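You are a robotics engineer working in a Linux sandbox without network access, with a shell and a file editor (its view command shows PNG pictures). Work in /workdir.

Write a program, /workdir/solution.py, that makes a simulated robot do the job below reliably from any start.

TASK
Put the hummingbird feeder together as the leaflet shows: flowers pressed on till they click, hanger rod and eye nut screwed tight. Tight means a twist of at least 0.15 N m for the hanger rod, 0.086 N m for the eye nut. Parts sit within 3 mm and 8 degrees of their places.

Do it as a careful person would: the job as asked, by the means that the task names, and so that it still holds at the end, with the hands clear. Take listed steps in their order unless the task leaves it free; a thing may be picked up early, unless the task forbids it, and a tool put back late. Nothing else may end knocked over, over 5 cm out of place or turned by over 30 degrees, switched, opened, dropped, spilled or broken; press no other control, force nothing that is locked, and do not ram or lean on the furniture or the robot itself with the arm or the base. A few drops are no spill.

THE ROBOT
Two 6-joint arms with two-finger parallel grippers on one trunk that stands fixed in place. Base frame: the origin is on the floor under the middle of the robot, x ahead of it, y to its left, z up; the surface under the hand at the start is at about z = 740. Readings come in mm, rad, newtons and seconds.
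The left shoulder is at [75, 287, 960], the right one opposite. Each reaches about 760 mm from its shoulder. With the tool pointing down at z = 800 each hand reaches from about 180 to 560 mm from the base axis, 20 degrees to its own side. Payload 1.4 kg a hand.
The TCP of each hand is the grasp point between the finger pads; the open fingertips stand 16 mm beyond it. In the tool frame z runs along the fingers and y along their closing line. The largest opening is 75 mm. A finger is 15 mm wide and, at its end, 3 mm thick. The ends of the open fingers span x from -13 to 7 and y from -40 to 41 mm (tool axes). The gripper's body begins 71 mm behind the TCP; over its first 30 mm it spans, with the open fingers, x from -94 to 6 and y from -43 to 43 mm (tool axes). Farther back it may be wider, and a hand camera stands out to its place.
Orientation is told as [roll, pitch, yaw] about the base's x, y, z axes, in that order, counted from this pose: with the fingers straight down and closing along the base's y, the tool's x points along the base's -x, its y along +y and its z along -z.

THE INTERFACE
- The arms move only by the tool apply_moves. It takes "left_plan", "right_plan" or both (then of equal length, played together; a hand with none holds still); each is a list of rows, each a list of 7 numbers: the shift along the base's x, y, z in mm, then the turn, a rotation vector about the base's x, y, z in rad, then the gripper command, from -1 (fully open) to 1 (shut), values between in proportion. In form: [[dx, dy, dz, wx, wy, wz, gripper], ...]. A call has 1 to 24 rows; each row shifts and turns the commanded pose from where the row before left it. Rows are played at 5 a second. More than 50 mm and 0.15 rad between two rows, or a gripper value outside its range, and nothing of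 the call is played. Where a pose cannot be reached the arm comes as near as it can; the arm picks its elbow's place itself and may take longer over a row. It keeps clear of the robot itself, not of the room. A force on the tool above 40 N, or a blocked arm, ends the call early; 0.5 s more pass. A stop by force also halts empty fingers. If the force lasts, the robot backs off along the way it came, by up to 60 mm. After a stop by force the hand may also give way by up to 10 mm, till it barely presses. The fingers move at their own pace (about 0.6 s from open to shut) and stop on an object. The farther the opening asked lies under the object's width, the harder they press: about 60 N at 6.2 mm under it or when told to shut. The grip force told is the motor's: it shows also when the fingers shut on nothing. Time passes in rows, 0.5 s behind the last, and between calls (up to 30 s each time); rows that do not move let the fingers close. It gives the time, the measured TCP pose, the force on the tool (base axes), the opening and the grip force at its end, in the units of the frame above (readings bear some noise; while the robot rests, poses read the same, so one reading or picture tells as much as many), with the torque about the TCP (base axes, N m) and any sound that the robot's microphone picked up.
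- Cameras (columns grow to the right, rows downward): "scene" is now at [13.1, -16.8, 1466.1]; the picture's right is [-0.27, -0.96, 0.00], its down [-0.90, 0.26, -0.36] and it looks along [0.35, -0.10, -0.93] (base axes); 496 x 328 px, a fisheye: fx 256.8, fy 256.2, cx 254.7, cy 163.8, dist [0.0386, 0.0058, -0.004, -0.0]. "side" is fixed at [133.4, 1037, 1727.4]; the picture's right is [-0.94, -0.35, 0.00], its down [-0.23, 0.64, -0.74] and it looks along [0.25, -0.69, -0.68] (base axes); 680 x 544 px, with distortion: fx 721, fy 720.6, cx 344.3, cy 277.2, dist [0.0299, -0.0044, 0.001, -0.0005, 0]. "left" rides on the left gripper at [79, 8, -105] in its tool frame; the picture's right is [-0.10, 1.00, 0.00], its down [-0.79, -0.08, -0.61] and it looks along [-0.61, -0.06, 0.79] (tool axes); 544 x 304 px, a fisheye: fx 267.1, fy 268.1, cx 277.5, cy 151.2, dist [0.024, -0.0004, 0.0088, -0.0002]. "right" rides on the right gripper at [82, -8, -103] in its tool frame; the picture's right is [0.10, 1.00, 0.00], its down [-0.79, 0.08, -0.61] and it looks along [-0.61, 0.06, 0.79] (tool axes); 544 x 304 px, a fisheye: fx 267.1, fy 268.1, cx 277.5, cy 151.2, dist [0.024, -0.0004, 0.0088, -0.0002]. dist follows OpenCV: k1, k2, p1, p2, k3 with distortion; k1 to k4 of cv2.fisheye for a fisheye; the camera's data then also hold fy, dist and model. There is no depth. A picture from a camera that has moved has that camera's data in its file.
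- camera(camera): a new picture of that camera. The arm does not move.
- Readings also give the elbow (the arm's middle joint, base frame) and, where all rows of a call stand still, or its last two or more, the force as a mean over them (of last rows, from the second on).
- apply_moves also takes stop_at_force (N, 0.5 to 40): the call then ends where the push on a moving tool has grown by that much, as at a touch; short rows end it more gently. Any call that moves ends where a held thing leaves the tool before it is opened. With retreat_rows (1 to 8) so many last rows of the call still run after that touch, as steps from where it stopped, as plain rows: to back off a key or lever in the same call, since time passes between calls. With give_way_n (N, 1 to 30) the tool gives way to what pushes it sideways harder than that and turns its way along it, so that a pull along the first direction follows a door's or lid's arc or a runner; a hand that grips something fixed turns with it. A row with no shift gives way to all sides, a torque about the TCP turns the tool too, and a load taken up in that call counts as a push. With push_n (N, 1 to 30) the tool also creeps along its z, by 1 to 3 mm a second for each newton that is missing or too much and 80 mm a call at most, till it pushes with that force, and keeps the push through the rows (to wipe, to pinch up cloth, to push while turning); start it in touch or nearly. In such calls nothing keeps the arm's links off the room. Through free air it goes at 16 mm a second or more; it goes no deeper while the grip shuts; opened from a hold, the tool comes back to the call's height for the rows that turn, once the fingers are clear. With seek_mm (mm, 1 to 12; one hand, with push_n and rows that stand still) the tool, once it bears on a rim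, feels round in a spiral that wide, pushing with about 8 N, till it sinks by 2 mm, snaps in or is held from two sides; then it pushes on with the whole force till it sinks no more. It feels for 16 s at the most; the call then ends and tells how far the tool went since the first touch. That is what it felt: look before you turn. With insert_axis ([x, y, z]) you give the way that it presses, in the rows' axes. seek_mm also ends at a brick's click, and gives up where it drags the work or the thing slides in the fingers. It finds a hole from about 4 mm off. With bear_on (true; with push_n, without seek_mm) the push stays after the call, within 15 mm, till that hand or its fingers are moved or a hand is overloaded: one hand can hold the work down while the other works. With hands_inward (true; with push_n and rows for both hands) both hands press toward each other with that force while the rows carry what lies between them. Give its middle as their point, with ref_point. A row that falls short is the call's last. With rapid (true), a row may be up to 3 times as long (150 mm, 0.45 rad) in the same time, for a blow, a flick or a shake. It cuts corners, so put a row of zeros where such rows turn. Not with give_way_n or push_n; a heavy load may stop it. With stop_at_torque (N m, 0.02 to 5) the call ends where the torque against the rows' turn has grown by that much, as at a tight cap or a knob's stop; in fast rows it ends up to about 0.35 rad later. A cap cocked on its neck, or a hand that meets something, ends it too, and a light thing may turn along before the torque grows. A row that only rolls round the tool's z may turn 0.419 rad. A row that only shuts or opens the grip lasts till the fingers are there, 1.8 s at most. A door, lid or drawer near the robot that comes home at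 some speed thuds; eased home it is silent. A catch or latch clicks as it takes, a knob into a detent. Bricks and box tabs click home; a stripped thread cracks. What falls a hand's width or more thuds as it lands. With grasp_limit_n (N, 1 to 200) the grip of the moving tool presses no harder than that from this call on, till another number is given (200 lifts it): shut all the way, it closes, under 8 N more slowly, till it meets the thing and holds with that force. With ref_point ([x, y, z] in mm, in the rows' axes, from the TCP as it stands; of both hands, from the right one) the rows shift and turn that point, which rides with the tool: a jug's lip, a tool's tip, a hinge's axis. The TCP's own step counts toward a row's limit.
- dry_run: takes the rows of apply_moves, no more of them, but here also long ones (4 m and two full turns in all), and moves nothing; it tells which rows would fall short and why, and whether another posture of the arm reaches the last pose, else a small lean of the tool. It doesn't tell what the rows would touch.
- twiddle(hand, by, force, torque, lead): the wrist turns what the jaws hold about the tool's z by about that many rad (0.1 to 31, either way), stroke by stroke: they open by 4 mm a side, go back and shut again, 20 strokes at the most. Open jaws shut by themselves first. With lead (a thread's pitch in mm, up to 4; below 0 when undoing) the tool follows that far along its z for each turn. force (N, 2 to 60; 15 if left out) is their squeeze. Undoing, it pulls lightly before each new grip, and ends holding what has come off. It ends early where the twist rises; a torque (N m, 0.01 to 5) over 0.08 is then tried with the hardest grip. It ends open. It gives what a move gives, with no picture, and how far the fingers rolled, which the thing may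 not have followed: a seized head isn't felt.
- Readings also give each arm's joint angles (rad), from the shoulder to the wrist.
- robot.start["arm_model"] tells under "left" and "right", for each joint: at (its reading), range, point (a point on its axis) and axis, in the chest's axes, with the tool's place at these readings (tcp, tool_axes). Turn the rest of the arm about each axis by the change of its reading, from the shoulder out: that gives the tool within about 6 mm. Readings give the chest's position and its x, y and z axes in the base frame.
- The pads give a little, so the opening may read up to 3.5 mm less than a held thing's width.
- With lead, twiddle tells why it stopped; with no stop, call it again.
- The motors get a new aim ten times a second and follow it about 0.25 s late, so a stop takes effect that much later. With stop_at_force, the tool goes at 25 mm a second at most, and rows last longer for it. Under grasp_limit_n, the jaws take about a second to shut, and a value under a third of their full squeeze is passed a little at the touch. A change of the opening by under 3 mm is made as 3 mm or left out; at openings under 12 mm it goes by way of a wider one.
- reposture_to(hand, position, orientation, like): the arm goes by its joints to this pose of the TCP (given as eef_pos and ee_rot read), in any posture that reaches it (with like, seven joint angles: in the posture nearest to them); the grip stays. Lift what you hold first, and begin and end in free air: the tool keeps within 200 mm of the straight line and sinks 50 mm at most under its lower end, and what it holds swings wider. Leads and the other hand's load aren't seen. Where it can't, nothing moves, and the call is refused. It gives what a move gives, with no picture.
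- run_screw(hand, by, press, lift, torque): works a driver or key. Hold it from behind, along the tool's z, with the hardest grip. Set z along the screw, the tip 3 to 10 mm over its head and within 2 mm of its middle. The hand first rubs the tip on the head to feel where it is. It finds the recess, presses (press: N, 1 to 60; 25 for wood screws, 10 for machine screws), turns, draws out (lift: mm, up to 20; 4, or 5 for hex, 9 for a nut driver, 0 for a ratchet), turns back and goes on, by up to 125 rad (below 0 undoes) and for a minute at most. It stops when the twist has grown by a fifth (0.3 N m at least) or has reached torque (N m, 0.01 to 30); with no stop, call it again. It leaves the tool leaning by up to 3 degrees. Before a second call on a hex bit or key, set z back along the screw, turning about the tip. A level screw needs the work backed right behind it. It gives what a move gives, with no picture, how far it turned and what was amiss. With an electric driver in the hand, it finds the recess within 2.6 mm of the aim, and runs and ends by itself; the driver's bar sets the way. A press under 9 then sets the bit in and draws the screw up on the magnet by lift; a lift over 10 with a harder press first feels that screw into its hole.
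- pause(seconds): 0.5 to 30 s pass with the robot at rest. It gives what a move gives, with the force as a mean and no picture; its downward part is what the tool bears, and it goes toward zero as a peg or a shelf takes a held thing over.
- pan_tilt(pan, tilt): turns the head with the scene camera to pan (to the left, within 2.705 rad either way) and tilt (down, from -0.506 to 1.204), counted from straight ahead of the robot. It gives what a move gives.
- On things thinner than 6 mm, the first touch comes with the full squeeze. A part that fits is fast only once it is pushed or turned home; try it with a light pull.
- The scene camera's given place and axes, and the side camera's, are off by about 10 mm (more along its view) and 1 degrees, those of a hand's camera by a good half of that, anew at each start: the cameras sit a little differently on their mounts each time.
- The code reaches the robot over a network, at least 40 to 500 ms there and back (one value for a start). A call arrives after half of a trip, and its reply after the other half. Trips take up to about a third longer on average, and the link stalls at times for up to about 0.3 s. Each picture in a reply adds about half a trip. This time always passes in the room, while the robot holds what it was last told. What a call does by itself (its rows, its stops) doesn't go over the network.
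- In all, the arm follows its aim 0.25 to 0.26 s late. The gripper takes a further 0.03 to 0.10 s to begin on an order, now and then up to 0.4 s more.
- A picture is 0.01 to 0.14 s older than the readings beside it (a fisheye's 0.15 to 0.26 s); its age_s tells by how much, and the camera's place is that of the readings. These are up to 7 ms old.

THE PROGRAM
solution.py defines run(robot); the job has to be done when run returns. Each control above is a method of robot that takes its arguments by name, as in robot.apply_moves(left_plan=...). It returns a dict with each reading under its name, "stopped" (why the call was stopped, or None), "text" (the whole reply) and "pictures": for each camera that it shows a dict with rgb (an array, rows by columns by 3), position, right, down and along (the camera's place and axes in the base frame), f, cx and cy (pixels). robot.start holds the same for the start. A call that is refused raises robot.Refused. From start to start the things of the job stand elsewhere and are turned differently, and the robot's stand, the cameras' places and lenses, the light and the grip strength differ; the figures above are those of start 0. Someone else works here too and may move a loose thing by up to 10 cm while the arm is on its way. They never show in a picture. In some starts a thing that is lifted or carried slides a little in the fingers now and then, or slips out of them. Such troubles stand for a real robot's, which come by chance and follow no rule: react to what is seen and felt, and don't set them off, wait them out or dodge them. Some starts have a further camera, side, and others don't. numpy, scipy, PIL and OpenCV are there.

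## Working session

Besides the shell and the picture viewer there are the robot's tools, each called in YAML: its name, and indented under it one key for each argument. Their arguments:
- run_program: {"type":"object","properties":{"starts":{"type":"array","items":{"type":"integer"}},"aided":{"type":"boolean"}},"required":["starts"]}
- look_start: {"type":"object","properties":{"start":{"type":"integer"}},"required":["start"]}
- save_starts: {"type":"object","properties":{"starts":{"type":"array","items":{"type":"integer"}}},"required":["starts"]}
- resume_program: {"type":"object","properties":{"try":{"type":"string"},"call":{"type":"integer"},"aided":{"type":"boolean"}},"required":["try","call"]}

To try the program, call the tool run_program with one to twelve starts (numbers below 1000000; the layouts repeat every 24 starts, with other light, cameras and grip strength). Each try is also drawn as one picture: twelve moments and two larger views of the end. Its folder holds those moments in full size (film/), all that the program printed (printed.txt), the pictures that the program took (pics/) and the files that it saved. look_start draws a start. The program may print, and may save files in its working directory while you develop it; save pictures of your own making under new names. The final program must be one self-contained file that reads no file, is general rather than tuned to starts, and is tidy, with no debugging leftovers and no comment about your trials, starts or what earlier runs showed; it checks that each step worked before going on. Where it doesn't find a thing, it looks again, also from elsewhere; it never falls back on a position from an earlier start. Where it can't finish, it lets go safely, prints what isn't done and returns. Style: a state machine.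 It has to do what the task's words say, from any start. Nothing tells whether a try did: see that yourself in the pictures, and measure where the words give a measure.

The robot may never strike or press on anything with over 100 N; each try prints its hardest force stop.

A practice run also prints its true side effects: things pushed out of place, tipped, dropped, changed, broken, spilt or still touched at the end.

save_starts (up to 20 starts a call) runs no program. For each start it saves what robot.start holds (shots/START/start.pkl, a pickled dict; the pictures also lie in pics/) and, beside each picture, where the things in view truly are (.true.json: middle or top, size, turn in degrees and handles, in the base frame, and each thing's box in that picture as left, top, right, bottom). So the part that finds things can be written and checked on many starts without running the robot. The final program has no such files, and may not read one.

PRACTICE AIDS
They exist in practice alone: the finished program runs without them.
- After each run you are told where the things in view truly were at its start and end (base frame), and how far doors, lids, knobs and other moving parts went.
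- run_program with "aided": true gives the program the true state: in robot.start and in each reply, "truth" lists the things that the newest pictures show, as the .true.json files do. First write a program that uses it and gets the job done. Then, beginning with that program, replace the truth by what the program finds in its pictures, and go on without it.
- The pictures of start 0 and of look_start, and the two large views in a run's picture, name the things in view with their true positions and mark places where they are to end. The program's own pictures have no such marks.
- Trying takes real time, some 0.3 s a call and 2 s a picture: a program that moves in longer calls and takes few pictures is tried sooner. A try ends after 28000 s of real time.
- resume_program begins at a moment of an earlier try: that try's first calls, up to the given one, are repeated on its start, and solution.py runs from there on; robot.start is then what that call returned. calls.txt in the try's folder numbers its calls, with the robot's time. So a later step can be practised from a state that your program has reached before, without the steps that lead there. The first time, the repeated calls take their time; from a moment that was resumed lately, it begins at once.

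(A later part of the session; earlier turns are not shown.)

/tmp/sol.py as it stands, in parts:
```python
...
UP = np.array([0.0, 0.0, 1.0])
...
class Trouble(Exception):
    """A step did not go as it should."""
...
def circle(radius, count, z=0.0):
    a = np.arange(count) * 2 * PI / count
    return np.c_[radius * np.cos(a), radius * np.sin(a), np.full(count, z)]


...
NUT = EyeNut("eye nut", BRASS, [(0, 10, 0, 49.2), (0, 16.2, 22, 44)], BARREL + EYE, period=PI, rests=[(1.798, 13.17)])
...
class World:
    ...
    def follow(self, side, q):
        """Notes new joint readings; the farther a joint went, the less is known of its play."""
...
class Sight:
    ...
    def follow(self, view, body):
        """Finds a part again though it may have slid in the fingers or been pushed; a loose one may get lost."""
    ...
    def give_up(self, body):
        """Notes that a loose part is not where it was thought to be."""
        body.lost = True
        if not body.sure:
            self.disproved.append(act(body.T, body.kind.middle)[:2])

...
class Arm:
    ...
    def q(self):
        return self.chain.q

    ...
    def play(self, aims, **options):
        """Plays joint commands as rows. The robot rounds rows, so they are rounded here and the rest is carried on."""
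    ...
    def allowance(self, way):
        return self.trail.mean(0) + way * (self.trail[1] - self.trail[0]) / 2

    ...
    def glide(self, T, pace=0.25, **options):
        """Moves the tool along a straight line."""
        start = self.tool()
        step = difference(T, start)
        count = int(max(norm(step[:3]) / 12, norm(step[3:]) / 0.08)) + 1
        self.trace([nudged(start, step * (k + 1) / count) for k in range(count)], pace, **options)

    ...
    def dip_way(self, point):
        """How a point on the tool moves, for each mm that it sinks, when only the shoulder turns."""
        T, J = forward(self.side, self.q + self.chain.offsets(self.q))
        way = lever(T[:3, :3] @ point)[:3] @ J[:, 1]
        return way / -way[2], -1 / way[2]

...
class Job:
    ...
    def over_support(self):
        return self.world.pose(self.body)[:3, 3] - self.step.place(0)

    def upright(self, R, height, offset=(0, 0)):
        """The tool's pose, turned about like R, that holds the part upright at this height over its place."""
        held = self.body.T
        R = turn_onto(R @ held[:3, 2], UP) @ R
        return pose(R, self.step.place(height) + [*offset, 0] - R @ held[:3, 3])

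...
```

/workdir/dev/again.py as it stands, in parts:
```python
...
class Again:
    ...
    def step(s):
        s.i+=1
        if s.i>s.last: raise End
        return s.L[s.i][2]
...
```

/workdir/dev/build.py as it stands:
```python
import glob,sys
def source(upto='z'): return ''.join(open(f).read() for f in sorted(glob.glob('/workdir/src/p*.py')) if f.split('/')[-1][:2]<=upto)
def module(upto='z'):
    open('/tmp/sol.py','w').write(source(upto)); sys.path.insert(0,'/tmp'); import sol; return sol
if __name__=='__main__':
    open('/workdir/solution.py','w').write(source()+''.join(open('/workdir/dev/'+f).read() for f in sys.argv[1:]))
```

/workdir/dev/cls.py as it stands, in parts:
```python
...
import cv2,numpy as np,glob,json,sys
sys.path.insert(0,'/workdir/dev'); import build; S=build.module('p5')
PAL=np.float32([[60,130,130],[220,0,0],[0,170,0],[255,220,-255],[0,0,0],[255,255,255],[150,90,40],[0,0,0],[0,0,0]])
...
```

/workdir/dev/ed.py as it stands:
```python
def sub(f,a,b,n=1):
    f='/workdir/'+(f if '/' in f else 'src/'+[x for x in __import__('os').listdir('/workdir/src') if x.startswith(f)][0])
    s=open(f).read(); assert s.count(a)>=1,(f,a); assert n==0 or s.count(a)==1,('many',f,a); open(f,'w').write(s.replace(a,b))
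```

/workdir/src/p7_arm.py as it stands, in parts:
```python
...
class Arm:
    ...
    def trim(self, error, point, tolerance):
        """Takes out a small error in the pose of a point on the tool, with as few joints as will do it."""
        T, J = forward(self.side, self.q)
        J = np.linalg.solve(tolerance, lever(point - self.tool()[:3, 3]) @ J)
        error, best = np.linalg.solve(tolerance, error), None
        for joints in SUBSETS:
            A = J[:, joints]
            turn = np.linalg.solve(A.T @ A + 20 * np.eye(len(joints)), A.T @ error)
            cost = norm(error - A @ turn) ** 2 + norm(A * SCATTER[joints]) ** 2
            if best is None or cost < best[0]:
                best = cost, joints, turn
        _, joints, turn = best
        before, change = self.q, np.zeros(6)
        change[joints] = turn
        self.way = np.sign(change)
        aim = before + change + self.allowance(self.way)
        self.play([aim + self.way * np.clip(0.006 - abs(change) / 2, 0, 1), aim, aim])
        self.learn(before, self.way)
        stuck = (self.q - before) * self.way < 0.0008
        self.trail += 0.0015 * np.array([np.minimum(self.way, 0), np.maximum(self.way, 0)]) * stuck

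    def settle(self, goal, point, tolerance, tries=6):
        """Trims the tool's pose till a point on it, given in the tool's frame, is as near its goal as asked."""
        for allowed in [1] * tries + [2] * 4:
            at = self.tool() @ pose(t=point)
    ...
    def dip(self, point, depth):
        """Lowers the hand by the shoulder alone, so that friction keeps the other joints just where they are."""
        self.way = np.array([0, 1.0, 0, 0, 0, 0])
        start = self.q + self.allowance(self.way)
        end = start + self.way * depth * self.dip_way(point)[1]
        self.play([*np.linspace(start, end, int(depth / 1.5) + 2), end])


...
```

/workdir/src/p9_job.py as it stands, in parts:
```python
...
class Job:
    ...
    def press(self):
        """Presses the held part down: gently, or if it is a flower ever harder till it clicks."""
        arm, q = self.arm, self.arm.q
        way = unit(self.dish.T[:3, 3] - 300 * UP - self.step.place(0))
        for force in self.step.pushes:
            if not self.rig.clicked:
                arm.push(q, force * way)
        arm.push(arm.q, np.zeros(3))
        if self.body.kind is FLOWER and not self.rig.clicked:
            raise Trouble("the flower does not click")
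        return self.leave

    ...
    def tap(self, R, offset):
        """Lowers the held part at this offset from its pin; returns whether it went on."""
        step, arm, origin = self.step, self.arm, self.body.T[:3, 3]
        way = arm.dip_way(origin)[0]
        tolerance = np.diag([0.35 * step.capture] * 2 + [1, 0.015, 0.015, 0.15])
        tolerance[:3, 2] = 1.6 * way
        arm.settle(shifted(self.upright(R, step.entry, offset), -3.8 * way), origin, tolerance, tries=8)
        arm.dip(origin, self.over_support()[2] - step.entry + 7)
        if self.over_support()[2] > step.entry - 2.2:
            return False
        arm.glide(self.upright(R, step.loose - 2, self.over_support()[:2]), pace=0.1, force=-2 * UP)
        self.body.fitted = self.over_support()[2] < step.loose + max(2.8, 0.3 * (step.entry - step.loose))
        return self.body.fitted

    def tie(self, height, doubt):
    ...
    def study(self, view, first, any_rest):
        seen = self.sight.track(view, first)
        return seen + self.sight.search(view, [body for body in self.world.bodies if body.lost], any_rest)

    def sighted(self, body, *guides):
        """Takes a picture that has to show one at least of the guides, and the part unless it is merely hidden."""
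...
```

View /tmp/m.png

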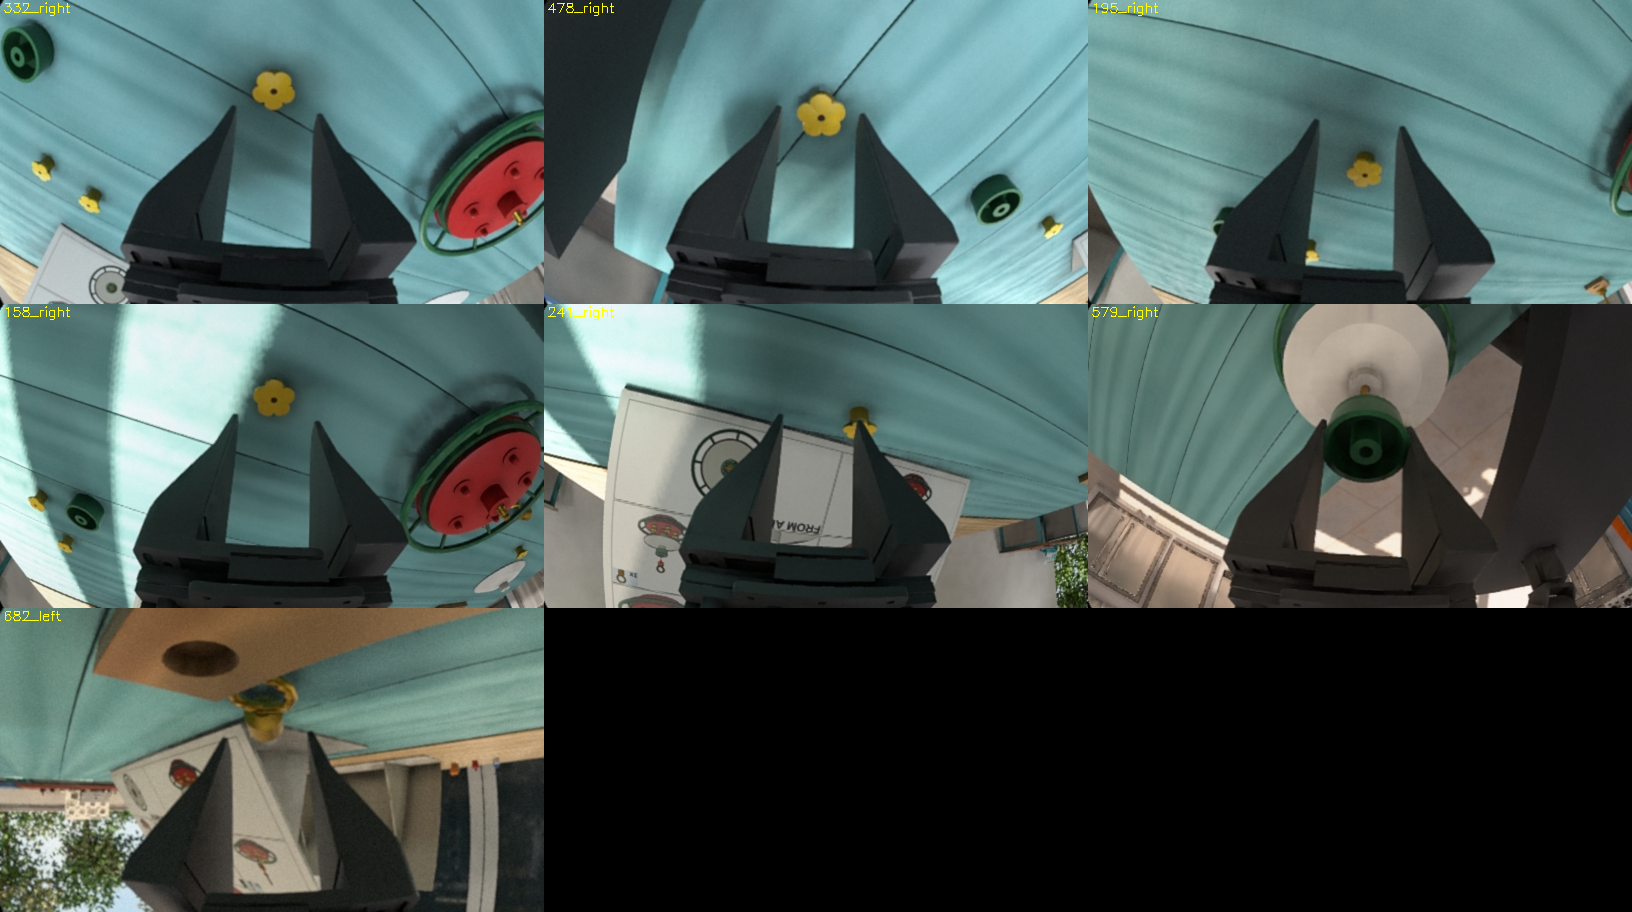

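```bash
cd /workdir && cat dev/ed.py && cat > /tmp/e.py <<'E'
import sys; sys.path.insert(0,'/workdir/dev')
from ed import *
sub('p7','''        """Lowers the hand by the shoulder alone, so that friction keeps the other joints just where they are."""
        self.way = np.array([0, 1.0, 0, 0, 0, 0])
        start = self.q + self.allowance(self.way)
        end = start + self.way * depth * self.dip_way(point)[1]
        self.play([*np.linspace(start, end, int(depth / 1.5) + 2), end])
''','''        """Lowers the hand by about this depth, or till it bears on something.

        Only the shoulder turns, so that friction keeps the other joints just where they are.
        """
        self.way, turn = np.array([0, 1.0, 0, 0, 0, 0]), self.dip_way(point)[1]
        aim, goal = self.q + self.allowance(self.way), self.q[1] + depth * turn
        for further in (depth, 3, 3, 3):
            start, aim = aim, aim + self.way * further * turn
            self.play([*np.linspace(start, aim, int(further / 1.5) + 2), aim])
            if goal - self.q[1] < 3.8 * turn or self.rig.reading[self.side + "_force"][2] > 2.5:
                break
''')
sub('p7','''        change[joints] = turn
        self.way = np.sign(change)
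        aim = before + change + self.allowance(self.way)
''','''        change[joints] = turn
        if abs(change).max() > 0.03:
            self.follow([self.q + change], pace=0.08)
        else:
            self.jog(change)

    def jog(self, change):
        """Turns joints by a hair, with a kick to break them loose."""
        before, self.way = self.q, np.sign(change)
        aim = before + change + self.allowance(self.way)
''')
sub('p7','''        before, change = self.q, np.zeros(6)
''','''        change = np.zeros(6)
''')
sub('p9','''        arm.glide(self.upright(R, step.loose - 2, self.over_support()[:2]), pace=0.1, force=-2 * UP)
        self.body.fitted = self.over_support()[2] < step.loose + max(2.8, 0.3 * (step.entry - step.loose))
        return self.body.fitted
''','''        for aside in (self.over_support(), *circle(2, 4)):
            arm.glide(self.upright(R, step.loose - 2, aside[:2]), pace=0.1, force=-2 * UP)
            height = self.over_support()[2]
            self.body.fitted = height < step.loose + max(2.8, 0.3 * (step.entry - step.loose))
            if self.body.fitted or height > step.entry - 12:
                break
            arm.glide(self.upright(R, height + 5), pace=0.1, free=False)
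        return self.body.fitted
''')
sub('p9','''        """Lowers the held part at this offset from its pin; returns whether it went on."""''',
'''        """Lowers the held part at this offset from its pin, easing it where it catches; returns whether it went on."""''')
sub('p9','''            raise Trouble("the flower does not click")''','''            self.body.fitted = False
            raise Trouble("the flower does not click")''')
sub('p5','''                return seen
        self.give_up(body)''','''                return seen
            body.turn_known = body.kind is NUT
        self.give_up(body)''')
E
python /tmp/e.py; cat src/p8_plan.py
```

```text
def sub(f,a,b,n=1):
    f='/workdir/'+(f if '/' in f else 'src/'+[x for x in __import__('os').listdir('/workdir/src') if x.startswith(f)][0])
    s=open(f).read(); assert s.count(a)>=1,(f,a); assert n==0 or s.count(a)==1,('many',f,a); open(f,'w').write(s.replace(a,b))


# ---------------------------------------------------------------- choosing grasps and places

AROUND = np.arange(36) * PI / 18
TILTS = np.r_[np.arange(-20, 16) * 0.05, np.arange(32, 51) * 0.025]
SITE_RADIUS = 96.0
WOUND_BACK = 1.75
UPENDING_TILT = 0.9
FAR = 620


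def stacked(R, t):
    T = np.zeros((len(R), 4, 4))
    T[:, :3, :3], T[:, :3, 3], T[:, 3, 3] = R, t, 1
    return T


def turns(about, angles):
    return np.array([about(angle) for angle in angles])


def strain(q):
    """How awkward joint angles are; infinite where they can't be had."""
    room = slack(q)
    cost = (0.25 * q[..., 5] ** 2 + 0.6 * (q[..., 4] - PI / 2) ** 2 + 6 * np.maximum(0.8 - q[..., 2], 0) ** 2
            + 30 * np.maximum(0.25 - room, 0) ** 2)
    return np.where(room > 0, cost, np.inf)


def cheapest(costs, further, limit=600):
    """The index with the least sum of its cost and its further cost, which is reckoned only as far as needed."""
    order = np.argsort(costs)[:min(limit, np.isfinite(costs).sum())]
    best, least = None, np.inf
    for first in range(0, len(order), 40):
        batch = order[first:first + 40]
        if costs[batch[0]] >= least:
            break
        totals = costs[batch] + further(batch)
        if totals.min() < least:
            best, least = batch[totals.argmin()], totals.min()
    return best, least


def tightness(gaps):
    return np.where(gaps > 0, 2 * np.maximum(1 - gaps / ROOMY, 0) ** 2, np.inf)


def way_out(R):
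    """The direction in which a tool of this orientation leaves a part on the table."""
    return unit(UP - R[..., 2])


def rest_up(kind, rest, R):
    """Which way is up, in the tool's frame, when a part that is held with the orientation R lies in this rest."""
    tilt, axis = kind.rests[rest][0], R[..., 2]
    return math.cos(tilt) * axis + math.sin(tilt) * unit(axis * axis[..., 2:] - UP)


def next_rest(body):
    """The rest on the way to standing upright: a part that is upside down is first laid on its side."""
    tilts = [tilt for tilt, _ in body.kind.rests]
    return len(tilts) - 1 if tilts[body.rest] > 3 else 0


def table_gaps(spheres, heights, least):
    """How far the hand stays over the table, given its spheres' heights; the fingertips need only the least gap."""
    heights, fingertip = heights - spheres[:, 3], spheres[:, 2] > 0
    return np.where(heights[..., fingertip].min(-1) > least, heights[..., ~fingertip].min(-1), -1)


def nearer_side(body):
    return min(SIDES, key=lambda side: norm(body.T[:3, 3] - arm_base(side)))


def hand_gaps(kind, T, tools, spheres):
    """How far the hand's spheres stay off a part at pose T, for each of a stack of tool poses."""
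    local = inv(T) @ tools
    return (kind.distance(spheres[:, :3] @ local[:, :3, :3].transpose(0, 2, 1) + local[:, None, :3, 3]) - spheres[:, 3]).min(1)


def backed_off(kind, T, tools, spheres):
    """A stack of tool poses, each drawn back till the open hand is clear of the part."""
    R = tools[:, :3, :3]
    tools = stacked(R, tools[:, :3, 3] + 40 * way_out(R))
    for _ in range(5):
        tools[:, :3, 3] += 10 * way_out(R) * (hand_gaps(kind, T, tools, spheres) < 16)[:, None]
    return tools


def pushing_gaps(side, joints, push, opening):
    """How far the hand is told to stay off the robot's stand while it pushes down, for a stack of joint angles."""
    spheres = hand_spheres(side, opening)
    tools = [forward(side, q + effort(side, q, -push * UP))[0] for q in joints]
    return np.array([(STAND.distance(act(T, spheres[:, :3])) - spheres[:, 3]).min() for T in tools]) - 6


class Grasp:
    """A tool orientation at one of a part's holds, which follows the part as more is learnt of its pose.

    The risk is that share of the cost which is not owed to the tool's tilt.
    """

    def __init__(self, side, kind, hold, R, T, opening, cost=0.0, risk=0.0):
        self.side, self.kind, self.hold, self.R, self.opening = side, kind, hold, R, opening
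        self.cost, self.risk = cost, risk
        self.heading = self.heading_at(T)

    def heading_at(self, T):
        if self.hold.closing is not None:
            return azimuth(T[:3, :3] @ self.hold.closing)
        return azimuth(T[:3, 2]) if abs(T[2, 2]) < 0.5 else 0.0

    def tool(self, T):
        R = rot_z(self.heading_at(T) - self.heading) @ self.R
        return pose(R, act(T, self.hold.point) - R @ self.hold.in_tool)

    def hover(self, T, tool=None):
        tool = self.tool(T) if tool is None else tool
        return backed_off(self.kind, T, tool[None], hand_spheres(self.side, self.opening))[0]


class Planner:
    def __init__(self, world, room):
        self.world, self.room = world, room
        self.site = None
        self.failed = []

    def joints(self, side, tools):
        return self.world.chains[side].joints(tools, exact=False)

    def grasp(self, body, sides, rest=None, like=None):
        """The best grasp of a part, or None: for fitting it, or else for setting it down in the given rest."""
        use = FITTING if rest is None else SHIFTING if rest == body.rest else TURNING
        grasps = [self.grasp_at(body, side, hold, use, rest, like) for side in sides for hold in HOLDS[body.kind]
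                  if hold.grade >= use and norm(body.T[:3, 3] - arm_base(side)) < 800 + body.kind.radius]
        return min(filter(None, grasps), key=lambda grasp: grasp.cost, default=None)

    def grasp_at(self, body, side, hold, use, rest, like):
        kind, T = body.kind, body.T
        askew = np.unique(np.linspace(-1, 1, 5) * hold.slant * (use == SHIFTING))
        if hold.closing is None and abs(T[2, 2]) > 0.5:
            closings, slants, rolls = azimuth(T[:3, 3] - arm_base(side)) + AROUND, np.zeros(1), askew
        else:
            way = np.cross(T[:3, 2], UP) if hold.closing is None else T[:3, :3] @ hold.closing
            if abs(way[2]) > 0.3:
                return None
            closings, slants, rolls = azimuth(way) + np.array([0, PI]), askew, np.zeros(1)
        tilts = np.zeros(1) if use == FITTING else TILTS
        grid = np.stack(np.meshgrid(closings, slants, tilts, rolls, indexing="ij"), -1).reshape(-1, 4)
        R = (turns(rot_z, np.add.outer(closings, slants).ravel() - PI / 2)[:, None, None]
             @ turns(rot_y, -tilts)[:, None] @ turns(rot_z, rolls) @ DOWN).reshape(-1, 3, 3)
        tools = stacked(R, act(T, hold.point) - R @ hold.in_tool)
        above = stacked(R, tools[:, :3, 3] + 45 * way_out(R))
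        costs = (np.maximum(strain(self.joints(side, tools)), strain(self.joints(side, above)))
                 + 4 * abs(grid[:, 1]) + 3 * grid[:, 2] ** 2 + 12 * abs(grid[:, 3])
                 + (1.0, 0.4, 0)[hold.grade] + 0.4 * hold.low * (use == SHIFTING))
        if like is not None:
            costs += np.minimum(1.5, 3 * np.linalg.norm(R - like.R, axis=(1, 2))) + (hold is not like.hold)
        for failed in self.failed:
            if failed.hold is hold and failed.side == side:
                costs += 1.5 * np.exp(-((R - failed.R) ** 2).sum((1, 2)) / 0.2)
        snug = hold.width + 3 + 16 * askew.max()
        opening = snug + 11
        spheres, tight = hand_spheres(side, opening), hand_spheres(side, snug)
        least = 0 if hold.low else 2

        def further(batch):
            own = np.minimum(hand_gaps(kind, T, tools[batch], spheres), hand_gaps(kind, T, tools[batch], tight))
            reached = slack(self.joints(side, backed_off(kind, T, tools[batch], spheres))) > 0
            gaps = [table_gaps(spheres, R[batch, 2] @ spheres[:, :3].T + tools[batch, 2, 3:] - TABLE_Z, least)]
            if rest not in (None, body.rest):
                local = inv(T) @ tools[batch]
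                held = local[:, :3, :3].transpose(0, 2, 1)
                up = rest_up(kind, rest, held)
                origin = -np.einsum("nij,nj->ni", held, local[:, :3, 3])
                heights = up @ spheres[:, :3].T - (up * origin).sum(1)[:, None] + kind.rests[rest][1]
                gaps.append(table_gaps(spheres, heights, least))
            gaps += [self.room.clearance(side, poses, opening, ignore=[body])
                     for poses in (tools[batch], (tools[batch] + above[batch]) / 2, above[batch])]
            return np.where((own > 0.4) & reached, tightness(np.min(gaps, 0)), np.inf)

        best, cost = cheapest(costs, further)
        return None if best is None else Grasp(side, kind, hold, R[best], T, opening, cost, cost - 3 * grid[best, 2] ** 2)

    def tow(self, body):
        """How the shut fingertips best come down on a far part, and the shifts by which they draw it in; or None.

        They bear on its top or reach into the nut's eye, and go sideways first where something lies in the way.
        A standing flower would tip over unless it is drawn straight in by its far rim.
        """
        kind, T, side = body.kind, body.T, nearer_side(body)
        middle = act(T, EYE[0].T[:3, 3] if kind is NUT else kind.middle)
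        out = (middle - arm_base(side)) * [1, 1, 0]
        if norm(out) < FAR or (abs(T[2, 2]) < 0.5) != (kind is NUT) or kind in (DISH, RING, ROD):
            return None
        out, slender = unit(out), kind is FLOWER and body.rest == 0
        tip = middle + (2 * UP if kind is NUT else (kind.height / 2 + 7) * UP + (12 if slender else 3) * out)
        hold, spheres = Hold(SHIFTING, act(inv(T), tip), FINGERTIP, 0), hand_spheres(side, 0)
        tilts = TILTS[TILTS > (1.02 if slender else 0.6)]
        R = (turns(rot_z, azimuth(out) + np.linspace(-0.3, 0.3, 5))[:, None, None] @ turns(rot_y, -tilts)[:, None]
             @ turns(rot_z, np.linspace(-1.2, 1.2, 9)) @ DOWN).reshape(-1, 3, 3)
        starts = tip - R @ hold.in_tool
        low = table_gaps(spheres, R[:, 2] @ spheres[:, :3].T + starts[:, 2:] - 4 - TABLE_Z, -5)
        ways = [(45, 0)] if slender else itertools.product((80, 40), sorted(range(-160, 161, 40), key=abs))
        for inward, aside in ways:
            corner = aside * np.cross(UP, out)
            draws = [corner, corner - inward * out]
            path = np.vstack([np.linspace(0, corner, abs(aside) // 20 + 1), np.linspace(*draws, 5)[1:]])
            gaps = self.room.gap(act(T, kind.cloud()) + path[:, None], 0, [body])
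            poses = [stacked(R, starts + by) for by in (45 * way_out(R), *path)]
            costs = np.max([strain(self.joints(side, tools)) for tools in poses], 0) + 3 * R[:, 2, 2] + tightness(low)
            best, _ = cheapest(costs, lambda batch: tightness(np.min(
                [self.room.clearance(side, tools[batch], 0, ignore=[body]) for tools in poses], 0)))
            if best is not None and gaps.min() > min(4, gaps[0] - 4):
                return Grasp(side, kind, hold, R[best], T, 0), draws
        return None

    def viewpoint(self, side, body):
        """A pose of the tool from which the hand's camera has a near and steep view of a part."""
        R = (turns(rot_z, AROUND)[:, None, None] @ turns(rot_y, -0.1 * np.arange(10))[:, None]
             @ turns(rot_z, np.linspace(-1.6, 1.6, 5)) @ DOWN).reshape(-1, 3, 3)
        ahead = np.array([-25, 0, 115])
        tools = stacked(R, act(body.T, body.kind.middle) - R @ ahead)
        flatness = 1 + (R @ unit(ahead - nominal_mount(side)[:3, 3]))[:, 2]
        best, _ = cheapest(strain(self.joints(side, tools)) + 4 * flatness,
                           lambda batch: tightness(self.room.clearance(side, tools[batch], FULL_OPENING) - 10))
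        return None if best is None else tools[best]

    def fitting_turn(self, step, side, held, places, opening, ignore, headings=AROUND):
        """The best orientation of the tool for holding a part upright at all these places, or None."""
        R = turns(rot_z, headings) @ turn_onto(DOWN @ held[:3, 2], UP) @ DOWN
        tools = [stacked(R, place - R @ held[:3, 3]) for place in places]
        joints = [self.joints(side, poses) for poses in tools]
        costs = np.max([strain(q) for q in joints], 0)
        if step.thread:
            costs = np.where(np.isfinite(costs), abs(SIDES[side] * joints[0][:, 5] - WOUND_BACK), np.inf)

        def further(batch):
            gaps = [self.room.clearance(side, poses[batch], opening, ignore=ignore) for poses in tools]
            return tightness(np.min([*gaps, pushing_gaps(side, joints[-1][batch], step.pushes[-1], opening)], 0))

        best, _ = cheapest(costs, further)
        return None if best is None else R[best]

    def choose_site(self, dish):
        """Where to build: within reach of both hands, with as little as possible to clear away."""
        spots = np.vstack([dish.T[:2, 3], np.mgrid[290:470:10, -200:201:10].reshape(2, -1).T])
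        left, right = (np.linalg.norm(spots - arm_base(side)[:2], axis=1) for side in SIDES)
        costs = (np.maximum(left - 395, 0) / 10 + np.maximum(right - 450, 0) / 20 + (left + right) / 400
                 + np.maximum(110 - self.room.inside_table(spots), 0) / 5 + np.maximum(300 - spots[:, 0], 0) / 20
                 + 0.8 * (np.arange(len(spots)) > 0))
        costs += np.maximum(60 - self.room.furniture_gap(np.c_[spots, np.full(len(spots), TABLE_Z)]) + SITE_RADIUS / 2, 0) / 10
        for body in self.world.known():
            if body is not dish:
                spare = self.spare(body, spots)
                costs += (spare < 8) * (1 + body.kind.radius / 200) + 0.2 * np.clip(1 - spare / 30, 0, 1)
        self.site = spots[costs.argmin()]

    @staticmethod
    def spare(body, site):
        """By how much a loose part stays clear of the room that building takes."""
        needed = DISH.radius + 4 if body.kind is RING else SITE_RADIUS + (6 if body.kind is COVER else 20)
        return np.linalg.norm(site - act(body.T, body.kind.middle)[:2], axis=-1) - body.kind.radius - needed

    def resting(self, body, up, rest):
        """The tool's pose, but for its heading, when the held part rests on the table with its middle over the origin.

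        Where the hand would meet the table first, the part comes down leaning.
        """
        spheres = hand_spheres(body.hand, FULL_OPENING / 2)
        for steeper in np.arange(0, 1, 0.03):
            R = turn_onto(DOWN @ up + steeper * UP, UP) @ DOWN
            middle = R @ act(body.T, body.kind.middle)
            tool = pose(R, [-middle[0], -middle[1], TABLE_Z + body.kind.rests[rest][1] - (R @ body.T[:3, 3])[2]])
            if table_gaps(spheres, act(tool, spheres[:, :3])[:, 2] - TABLE_Z, -99) > 0:
                break
        return tool

    def berth(self, body, up, rest, opening, taker, spot=None):
        """A spot and a heading at which to set the held part down, handy for the arm that takes it next."""
        side, kind = body.hand, body.kind
        spots = np.mgrid[210:620:20, -700:701:20].reshape(2, -1).T if spot is None else np.array([spot])
        costs = np.linalg.norm(spots - self.world.pose(body)[:2, 3], axis=1) / 400
        ground = np.c_[spots, np.full(len(spots), TABLE_Z + 10)]
        if spot is None:
            extent = kind.radius if rest == 0 else kind.span
            gaps = [self.room.furniture_gap(ground) - 20, self.room.inside_table(spots) - 20,
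                    np.linalg.norm(spots - self.site, axis=1) - SITE_RADIUS - 25]
            gaps += [np.linalg.norm(spots - act(other.T, other.kind.middle)[:2], axis=1) - other.kind.span
                     for other in self.world.bodies if other.T is not None and not other.hand]
            gaps = np.min(gaps, 0) - extent
            reach = np.linalg.norm(spots - arm_base(taker)[:2], axis=1)
            costs += np.where(gaps > 10, 2 * np.maximum(1 - gaps / 70, 0) ** 2, np.inf)
            costs += np.maximum(abs(reach - (480 if rest else 380)) - (110 if rest else 60), 0) / 20
        resting = self.resting(body, up, rest)
        headings = turns(rot_z, AROUND)
        R = np.tile(headings @ resting[:3, :3], (len(spots), 1, 1))
        tools = stacked(R, (np.pad(spots, ((0, 0), (0, 1)))[:, None] + headings @ resting[:3, 3]).reshape(-1, 3))
        above = stacked(R, tools[:, :3, 3] + 50 * way_out(R))
        costs = np.repeat(costs, len(AROUND)) + np.maximum(strain(self.joints(side, tools)), strain(self.joints(side, above)))
        lying = 1 < kind.rests[rest][0] < 2
        footward = turns(rot_z, AROUND + azimuth(-resting[:3, :3] @ body.T[:3, 2]))
        next_grasps = stacked(np.tile(footward @ rot_y(-UPENDING_TILT) @ DOWN, (len(spots), 1, 1)),
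                              np.repeat(ground, len(AROUND), 0))
        if lying:
            costs += 2 * strain(self.joints(taker, next_grasps))

        def further(batch):
            gaps = [self.room.clearance(side, tools[batch], opening, body), self.room.clearance(side, above[batch], opening)]
            if lying:
                gaps.append(self.room.clearance(taker, next_grasps[batch], opening) - 20)
            return tightness(np.min(gaps, 0))

        best, _ = cheapest(costs, further, 4000)
        if best is None:
            raise Trouble(f"no place to set the {kind.name} down")
        return spots[best // len(AROUND)], R[best]
```

```bash
cd /workdir && cat src/p1_geometry.py src/p6_room.py; python dev/build.py; python -m pyflakes solution.py 2>&1 | head; awk 'length>120{print FILENAME": "FNR": "length}' src/*.py
```

```text
"""Put the hummingbird feeder together.

A Kalman filter learns the arms' true geometry and the parts' poses from the outlines seen by the cameras.
A state machine then takes the parts in the leaflet's order, fits each one and checks it by sight and feel.
Lengths are in mm, angles in rad, poses are 4 x 4 matrices.
"""
import itertools
import math
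import re

import cv2
import numpy as np

PI = math.pi
TABLE_Z = 740.0
UP = np.array([0.0, 0.0, 1.0])
SIDES = {"left": 1, "right": -1}


class Trouble(Exception):
    """A step did not go as it should."""


# ---------------------------------------------------------------- rigid motions

def norm(v):
    return float(np.linalg.norm(v))


def unit(v):
    v = np.asarray(v, float)
    return v / np.maximum(np.linalg.norm(v, axis=-1, keepdims=True), 1e-12)


def wrap(angle, period=2 * PI):
    return (angle + period / 2) % period - period / 2


def skew(v):
    return np.array([[0.0, -v[2], v[1]], [v[2], 0.0, -v[0]], [-v[1], v[0], 0.0]])


def rotation(vector):
    return cv2.Rodrigues(np.array(vector, float))[0]


def rotvec(R):
    v = np.array([R[2, 1] - R[1, 2], R[0, 2] - R[2, 0], R[1, 0] - R[0, 1]]) / 2
    sine, cosine = norm(v), (np.trace(R) - 1) / 2
    if sine < 1e-6:
        return v if cosine > 0 else PI * unit((R + np.eye(3))[np.argmax(np.diag(R))])
    return v * math.atan2(sine, cosine) / sine


def rot_x(a):
    return rotation([a, 0, 0])


def rot_y(a):
    return rotation([0, a, 0])


def rot_z(a):
    return rotation([0, 0, a])


def turn_onto(a, b):
    """The smallest rotation that takes direction a to direction b."""
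    axis = np.cross(a, b)
    angle = math.atan2(norm(axis), np.dot(a, b))
    return rotation((unit(axis) if norm(axis) > 1e-9 else unit(np.cross(a, [0.6, 0.8, 0]))) * angle)


def pose(R=None, t=(0, 0, 0)):
    T = np.eye(4)
    if R is not None:
        T[:3, :3] = R
    T[:3, 3] = t
    return T


def inv(T):
    return pose(T[:3, :3].T, -T[:3, :3].T @ T[:3, 3])


def act(T, points):
    return np.asarray(points, float) @ T[:3, :3].T + T[:3, 3]


def shifted(T, by):
    return pose(T[:3, :3], T[:3, 3] + by)


def nudged(T, step):
    """T shifted by step[:3] and turned by step[3:] about its own origin."""
    return pose(rotation(step[3:]) @ T[:3, :3], T[:3, 3] + step[:3])


def difference(A, B):
    """The step that nudges B onto A."""
    return np.r_[A[:3, 3] - B[:3, 3], rotvec(A[:3, :3] @ B[:3, :3].T)]


def lever(offset):
    """Carries a small step over to a point that lies at this offset."""
    M = np.eye(6)
    M[:3, 3:] = -skew(offset)
    return M


def both(R):
    return np.kron(np.eye(2), R)


def lean(T):
    """The angle between a pose's z axis and the vertical."""
    return math.acos(min(1.0, max(-1.0, T[2, 2])))


def azimuth(v):
    return math.atan2(v[1], v[0])


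def circle(radius, count, z=0.0):
    a = np.arange(count) * 2 * PI / count
    return np.c_[radius * np.cos(a), radius * np.sin(a), np.full(count, z)]


# ---------------------------------------------------------------- arm kinematics

DOWN = np.diag([-1.0, 1.0, -1.0])
Q_HOME = np.array([0, 0, PI / 2, PI / 2, PI / 2, 0])
Q_LOW = np.array([-2.583, -1.535, 0.26, -1.535, 0.035, -2.059])
Q_HIGH = np.array([3.019, 2.059, 3.054, 1.535, 3.106, 2.059])
JOINT_POINTS = np.array([[60, 0, 919], [80, 0, 960], [80, 0, 1224], [325, 0, 1284], [325, 0, 1210], [325, 0, 1174.7]])


def arm_base(side):
    return np.array([60.0, 300.0 * SIDES[side], 919.0])


def forward(side, q):
    """The tool's pose, and its step for a small turn of each joint."""
    s = SIDES[side]
    axes = np.array([[0, 0, -s], [0, 1, 0], [0, 1, 0], [0, 1, 0], [s, 0, 0], [0, 0, s]], float)
    points = JOINT_POINTS + [0, 300 * s, 0]
    T = np.eye(4)
    for j in range(6):
        R = rotation(axes[j] * (q[j] - Q_HOME[j]))
        joint = pose(R, points[j] - R @ points[j])
        points[j], axes[j] = act(T, points[j]), T[:3, :3] @ axes[j]
        T = T @ joint
    T = T @ pose(DOWN, [281, 300 * s, 1043.7])
    return T, np.vstack([np.cross(axes, T[:3, 3] - points).T, axes.T])


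def inverse(side, T):
    """Joint angles for one pose or a stack of poses; NaN where the arm is too short."""
    s = SIDES[side]
    R = T[..., :3, :3]
    wrist = T[..., :3, 3] - 44 * R[..., 0] - 166.3 * R[..., 2] - [60, 300 * s, 960]
    swing = np.arctan2(wrist[..., 1], wrist[..., 0])
    cos, sin = np.cos(swing)[..., None], np.sin(swing)[..., None]
    ahead, across = cos * R[..., 0, :] + sin * R[..., 1, :], cos * R[..., 1, :] - sin * R[..., 0, :]
    pitch = np.arctan2(-ahead[..., 2], -R[..., 2, 2])
    sway = np.arcsin(np.clip(across[..., 2], -1, 1))
    roll = np.arctan2(-across[..., 0], across[..., 1])
    out = np.hypot(wrist[..., 0], wrist[..., 1]) - 20 + 74 * np.sin(pitch)
    up = wrist[..., 2] + 74 * np.cos(pitch)
    span, upper, fore = np.hypot(out, up), 264.0, math.hypot(245, 60)
    with np.errstate(invalid="ignore"):
        shoulder = np.arctan2(out, up) - np.arccos((upper ** 2 + span ** 2 - fore ** 2) / (2 * upper * span))
        elbow = np.arccos((span ** 2 - upper ** 2 - fore ** 2) / (2 * upper * fore)) - math.atan2(245, 60)
    return np.stack([-s * swing, shoulder, PI / 2 + elbow, PI / 2 + pitch - shoulder - elbow,
                     PI / 2 + s * sway, s * roll], -1)


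def slack(q):
    """How far the joints are from their limits; negative where they are out of reach."""
    return np.nan_to_num(np.minimum(q - Q_LOW, Q_HIGH - q), nan=-1.0).min(-1)


def stance(side, swing, radius, height, tilt=0.0, sway=0.0, roll=0.0):
    """Joint angles for a tool pose given round the arm's base; swing counts toward the other arm."""
    s = SIDES[side]
    R = rot_z(-s * swing)
    place = arm_base(side) * [1, 1, 0] + R @ [radius, 0, height]
    return inverse(side, pose(R @ rot_y(-tilt) @ rot_x(s * sway) @ rot_z(s * roll) @ DOWN, place))


def joints_read(side, reading):
    """The joint readings, refined with the more finely told tool pose."""
    q = np.array(reading[side + "_joint angles"])[[0, 1, 3, 4, 5, 6]]
    roll, pitch, yaw = reading[side + "_ee_rot"]
    told = pose(rot_z(yaw) @ rot_y(pitch) @ rot_x(roll) @ DOWN, reading[side + "_eef_pos"])
    T, J = forward(side, q)
    weight = 1 / np.array([0.05] * 3 + [3e-4] * 3)
    A = np.vstack([J * weight[:, None], np.eye(6) / 3e-4])
    return q + np.linalg.lstsq(A, np.r_[difference(told, T) * weight, np.zeros(6)], rcond=None)[0]


# ---------------------------------------------------------------- what stands in the way

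LEAFLET_SLOPE = 1.1
STAND = Box([-100, -435, 0], [172, 435, 862])
ROOMY = 12.0


def hand_spheres(side, opening):
    """Spheres (x, y, z, radius) that cover the hand, in the tool's frame."""
    spheres = []
    for z in (16.4, 12, 7, 1, -6, -14, -24, -34, -45, -58):
        back = np.interp(-z, [-16.6, -3.6, 71], [-3.9, -15.3, -83.4])
        thickness = np.interp(-z, [-16, 11.6, 43], [2.8, 7.2, 19.3])
        spheres += [[x, sign * (opening / 2 + y), z, 0] for x in np.linspace(back, 7.3, int((7.3 - back) / (8 - z / 5)) + 2)
                    for y in (0, thickness) for sign in (-1, 1)]
    spheres += [[x, y, -86, 15] for x in np.linspace(-79, -9, 5) for y in np.linspace(-28, 28, 4)]
    spheres += [[x, y, z, 3] for x in (-94, -44, 6) for y in (-43, 0, 43) for z in (-71, -101)]
    beside = 8 * SIDES[side]
    return np.array(spheres + [[-44, 0, -125, 45], [-44, 0, -170, 45], [10, 0, -120, 25], [45, 0, -125, 20],
                               [84, beside, -132, 22], [79, beside, -105, 8]], float)


def forearm_points(side, q):
    """Points along the forearm and wrist for a stack of joint angles."""
    pitch = q[:, 1] + q[:, 2] - PI / 2
    elbow = 20 + 41j + 264j * np.exp(-1j * q[:, 1])
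    wrist = elbow + (245 + 60j) * np.exp(-1j * pitch)
    points = np.c_[np.linspace(elbow, wrist, 6, axis=1), wrist - 40j * np.exp(-1j * (pitch + q[:, 3] - PI / 2))]
    swing = -SIDES[side] * q[:, :1]
    return arm_base(side) + np.stack([points.real * np.cos(swing), points.real * np.sin(swing), points.imag], -1)


class Room:
    """The table, the leaflet and the rod's block as the head has seen them, and the clearance from all things."""

    def __init__(self, world, views):
        self.world = world
        cameras = [world.camera_frame(view)[0] for view in views]

        def merged(image, height=0):
            total, count = (sum(table_map(view, camera, pick(view), height) for view, camera in zip(views, cameras))
                            for pick in (image, lambda view: 1 - view.blind))
            return total / np.maximum(count, 1e-3)

        table = merged(lambda view: view.colour[TABLE])
        self.inset = self.find_table(table)
        self.leaflet = self.find_leaflet(merged(lambda view: view.colour[WHITE]) - table)
        world.block = self.find_block(merged(lambda view: view.colour[WOOD], 7))

    @staticmethod
    def find_table(table):
        """A map of how far each place lies inside the table's edge."""
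        patches = cv2.morphologyEx(np.uint8(table > 0.5), cv2.MORPH_OPEN, np.uint8(band(0, 20)))
        contour = max(cv2.findContours(patches, cv2.RETR_EXTERNAL, cv2.CHAIN_APPROX_SIMPLE)[0], key=cv2.contourArea)
        top = cv2.fillConvexPoly(np.zeros_like(patches), cv2.convexHull(contour), 1)
        return GRID * cv2.distanceTransform(top, cv2.DIST_L2, 3)

    @staticmethod
    def find_leaflet(paper):
        """The pose of the middle of the leaflet's lower edge, with x pointing behind it."""
        best = -np.inf, None
        for turn in np.arange(-1.2, 1.21, 0.03):
            depth, along = np.moveaxis(offsets(270) @ rot_z(turn)[:2, :2], -1, 0)
            patches = ((abs(depth - 18) < 16) & (abs(along) < 208), (abs(depth + 18) < 16) & (abs(along) < 208),
                       (abs(depth - 12) < 12) & (abs(abs(along) - 240) < 22))
            mask = sum(weight * patch / patch.sum() for weight, patch in zip((1, -0.6, -0.4), patches))
            match = cv2.filter2D(np.float32(paper), -1, np.float32(mask), borderType=cv2.BORDER_CONSTANT)
            match *= np.linalg.norm(PLANE, axis=-1) > 450
            if match.max() > best[0]:
                best = match.max(), pose(rot_z(turn), [*PLANE.reshape(-1, 2)[match.argmax()], TABLE_Z])
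        return best[1]

    def find_block(self, wood):
        """The pose of the block, with its origin under the hole in which the rod stands."""
        rod = next((body for body in self.world.known() if body.socketed), None)
        if rod is None:
            return None
        reach = PLANE - rod.T[:2, 3]
        weight = (wood > 0.5) & (abs(np.linalg.norm(reach, axis=-1) - 60) < 28)
        return pose(rot_z(azimuth(reach[weight].sum(0))), [*rod.T[:2, 3], TABLE_Z])

    def inside_table(self, spots):
        return sample(self.inset, (np.asarray(spots) - PLANE[0, 0])[..., ::-1] / GRID)

    def furniture_gap(self, points):
        """How far points lie outside the margins round the leaflet, the block and the robot's own stand."""
        x, y, z = np.moveaxis(act(inv(self.leaflet), points), -1, 0)
        face = z * math.cos(LEAFLET_SLOPE) - x * math.sin(LEAFLET_SLOPE)
        gap = np.minimum(np.max([face, abs(y) - 212, z - 270, x - 200], 0), STAND.distance(points)) - 8
        if self.world.block is not None:
            gap = np.minimum(gap, BLOCK.distance(act(inv(self.world.block), points)) - 1)
        return gap

    def gap(self, points, radii, ignore=()):
        """For each row of spheres, how far they stay outside the margins round the furniture and the parts."""
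        gaps = (self.furniture_gap(points) - radii).min(-1)
        for body in self.world.bodies:
            if (body.sure or not body.lost) and not body.hand and body not in ignore:
                local = act(inv(body.T), points)
                near = (np.linalg.norm(local - body.kind.middle, axis=-1) - radii).min(-1) < body.kind.span + 45
                margin = 2 if body.sure else 8
                gaps[near] = np.minimum(gaps[near], (body.kind.distance(local[near]) - radii).min(-1) - margin)
        return gaps

    def clearance(self, side, tools, opening, load=None, ignore=(), over_table=False):
        """The least gap of the hand, the arm and the load for each of a stack of tool poses."""
        spheres = hand_spheres(side, opening)
        if load is not None:
            spheres = np.vstack([spheres, np.pad(act(load.T, load.kind.cloud()), ((0, 0), (0, 1)))])
        points = spheres[:, :3] @ tools[:, :3, :3].transpose(0, 2, 1) + tools[:, None, :3, 3]
        links = forearm_points(side, np.nan_to_num(self.world.chains[side].joints(tools, exact=False)))
        points, radii = np.hstack([points, links]), np.r_[spheres[:, 3], np.full(links.shape[1], 45)]
        gaps = self.gap(points, radii, ignore)
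        return np.minimum(gaps, (points[..., 2] - radii).min(-1) - TABLE_Z) if over_table else gaps

    def route(self, side, goal, opening, load=None):
        """Joint angles by which the arm gets to the goal, keeping low where that is clear."""
        chain, best = self.world.chains[side], None
        for rise, radius in itertools.product((0, 800, 840, 880, 930, 980, 1040), (800, 480, 330)):
            ends = [self.raised(side, q, rise, radius) for q in (chain.q, goal)]
            path = np.array([chain.q, *ends, goal])
            legs = [np.linspace(a, b, int(abs(b - a).max() / 0.06) + 2)[1:] for a, b in zip(path, path[1:])]
            tools = np.array([chain.tool(q, exact=False) for q in np.vstack(legs)])
            gaps = self.clearance(side, tools, opening, load, over_table=True)
            steps = np.linalg.norm(np.diff(tools[:, :3, 3], axis=0, prepend=tools[:1, :3, 3]), axis=1) + 2
            crowding = steps @ np.maximum(2 * ROOMY - gaps, 0) ** 2 / 40
            cost = steps.sum() + crowding + 500 * max(0, min(3, gaps[0], gaps[-1]) - gaps.min())
            if best is None or cost < best[0]:
                best = cost, path[1:], gaps.min() - min(0, gaps[0], gaps[-1])
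            if crowding < 25 and cost == best[0]:
                break
        if best[2] < -3:
            raise Trouble(f"the {side} arm finds no clear way")
        return best[1]

    def raised(self, side, q, height, radius):
        """The joint angles with the tool lifted to at least this height and drawn in to at most this radius."""
        T = forward(side, q)[0]
        out = (T[:3, 3] - arm_base(side)) * [1, 1, 0]
        for further in range(0, 200, 25):
            inward = unit(out) * (max(0, norm(out) - radius) + further)
            lifted = inverse(side, shifted(T, UP * max(0, height - T[2, 3]) - inward))
            if slack(lifted) > -1e-3:
                return lifted
        return q
python3.13: No module named pyflakes
src/p3_parts.py: 26: 121
src/p3_parts.py: 55: 121
src/p3_parts.py: 78: 126
src/p4_world.py: 8: 124
src/p4_world.py: 26: 121
src/p6_room.py: 16: 124
src/p8_plan.py: 79: 127
src/p8_plan.py: 184: 122
src/p8_plan.py: 253: 127
src/p8_plan.py: 301: 126
src/p8_plan.py: 310: 125
src/p9_job.py: 65: 124
src/p9_job.py: 207: 121
src/p9_job.py: 408: 122
src/p9_job.py: 452: 124
```

```bash
cd /workdir && cat > dev/lint.py <<'E'
import ast,re,collections
s=open('/workdir/solution.py').read(); t=ast.parse(s)
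loads=collections.Counter(); stores=set()
for n in ast.walk(t):
    if isinstance(n,ast.Name): (loads.update([n.id]) if isinstance(n.ctx,ast.Load) else stores.add(n.id))
    elif isinstance(n,ast.Attribute): (loads.update([n.attr]) if isinstance(n.ctx,ast.Load) else stores.add(n.attr))
    elif isinstance(n,(ast.FunctionDef,ast.ClassDef)): stores.add(n.name)
print('unused',sorted(x for x in stores if not loads[x]))
for f in ast.walk(t):
    if isinstance(f,ast.FunctionDef):
        st={n.id for n in ast.walk(f) if isinstance(n,ast.Name) and isinstance(n.ctx,ast.Store)}|{a.arg for a in f.args.args}
        ld={n.id for n in ast.walk(f) if isinstance(n,ast.Name) and isinstance(n.ctx,ast.Load)}
        if st-ld-{'_','self'}: print(f.name,st-ld-{'_','self'})
for i,l in enumerate(s.split('\n')):
    if len(l)>120: print(i+1,len(l),l)
E
python dev/lint.py
```

```text
unused ['_', '__init__', 'lean']
trim {'T'}
603 121         return (np.hypot(np.maximum(across, 0), np.maximum(along, 0)) + np.minimum(np.maximum(across, along), 0)).min(-1)
632 121 PEGS = ring_of(5, [(8.8, 2), (8.8, 8), (3.33, 8), (3.33, 13.6), (2.5, 14.6), (0, 14.6)], RED, pose(t=[PEG_CIRCLE, 0, 0]))
655 126     Lathe([(3.2, 15), (68, 0), (70.1, 0), (70.1, 2.7), (44.5, 13.8), (11.9, 18.6), (11.9, 34), (3.2, 34), (3.2, 15)], WHITE)])
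729 124     ZERO, SAG, LASH, BASE, MOUNT, PLAY, DRIFT = (slice(a, b) for a, b in itertools.pairwise((0, 6, 12, 18, 24, 30, 36, 39)))
747 121         return self.x[self.ZERO] + self.x[self.SAG] * self.load(q) + self.x[self.LASH] * self.heading + self.x[self.PLAY]
1212 124         spheres += [[x, sign * (opening / 2 + y), z, 0] for x in np.linspace(back, 7.3, int((7.3 - back) / (8 - z / 5)) + 2)
1638 127     return (kind.distance(spheres[:, :3] @ local[:, :3, :3].transpose(0, 2, 1) + local[:, None, :3, 3]) - spheres[:, 3]).min(1)
1743 122         return None if best is None else Grasp(side, kind, hold, R[best], T, opening, cost, cost - 3 * grid[best, 2] ** 2)
1812 127         costs += np.maximum(60 - self.room.furniture_gap(np.c_[spots, np.full(len(spots), TABLE_Z)]) + SITE_RADIUS / 2, 0) / 10
1860 126         costs = np.repeat(costs, len(AROUND)) + np.maximum(strain(self.joints(side, tools)), strain(self.joints(side, above)))
1869 125             gaps = [self.room.clearance(side, tools[batch], opening, body), self.room.clearance(side, above[batch], opening)]
1942 124             *(Step(flower, lid, (14.6, 9.5, 8), 0.9, (cover,), peg) for flower, peg in zip(flowers, circle(PEG_CIRCLE, 5))),
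2084 121         self.world.place(body, shifted(body.T, (arm.tool() - start)[:3, 3] * [1, 1, 0]), 9 * RESTING + FIRM + 0.1 * SPIN)
2285 122         self.rig.call("apply_moves", **{arm.side + "_plan": [[0, 0, -15, 0, 0, 0, 1]] * min(count, 24)}, stop_at_force=10)
2329 124         nearest = min(waiting, key=lambda step: np.inf if step.body.lost else norm(step.body.T[:2, 3] - self.dish.T[:2, 3]))
```

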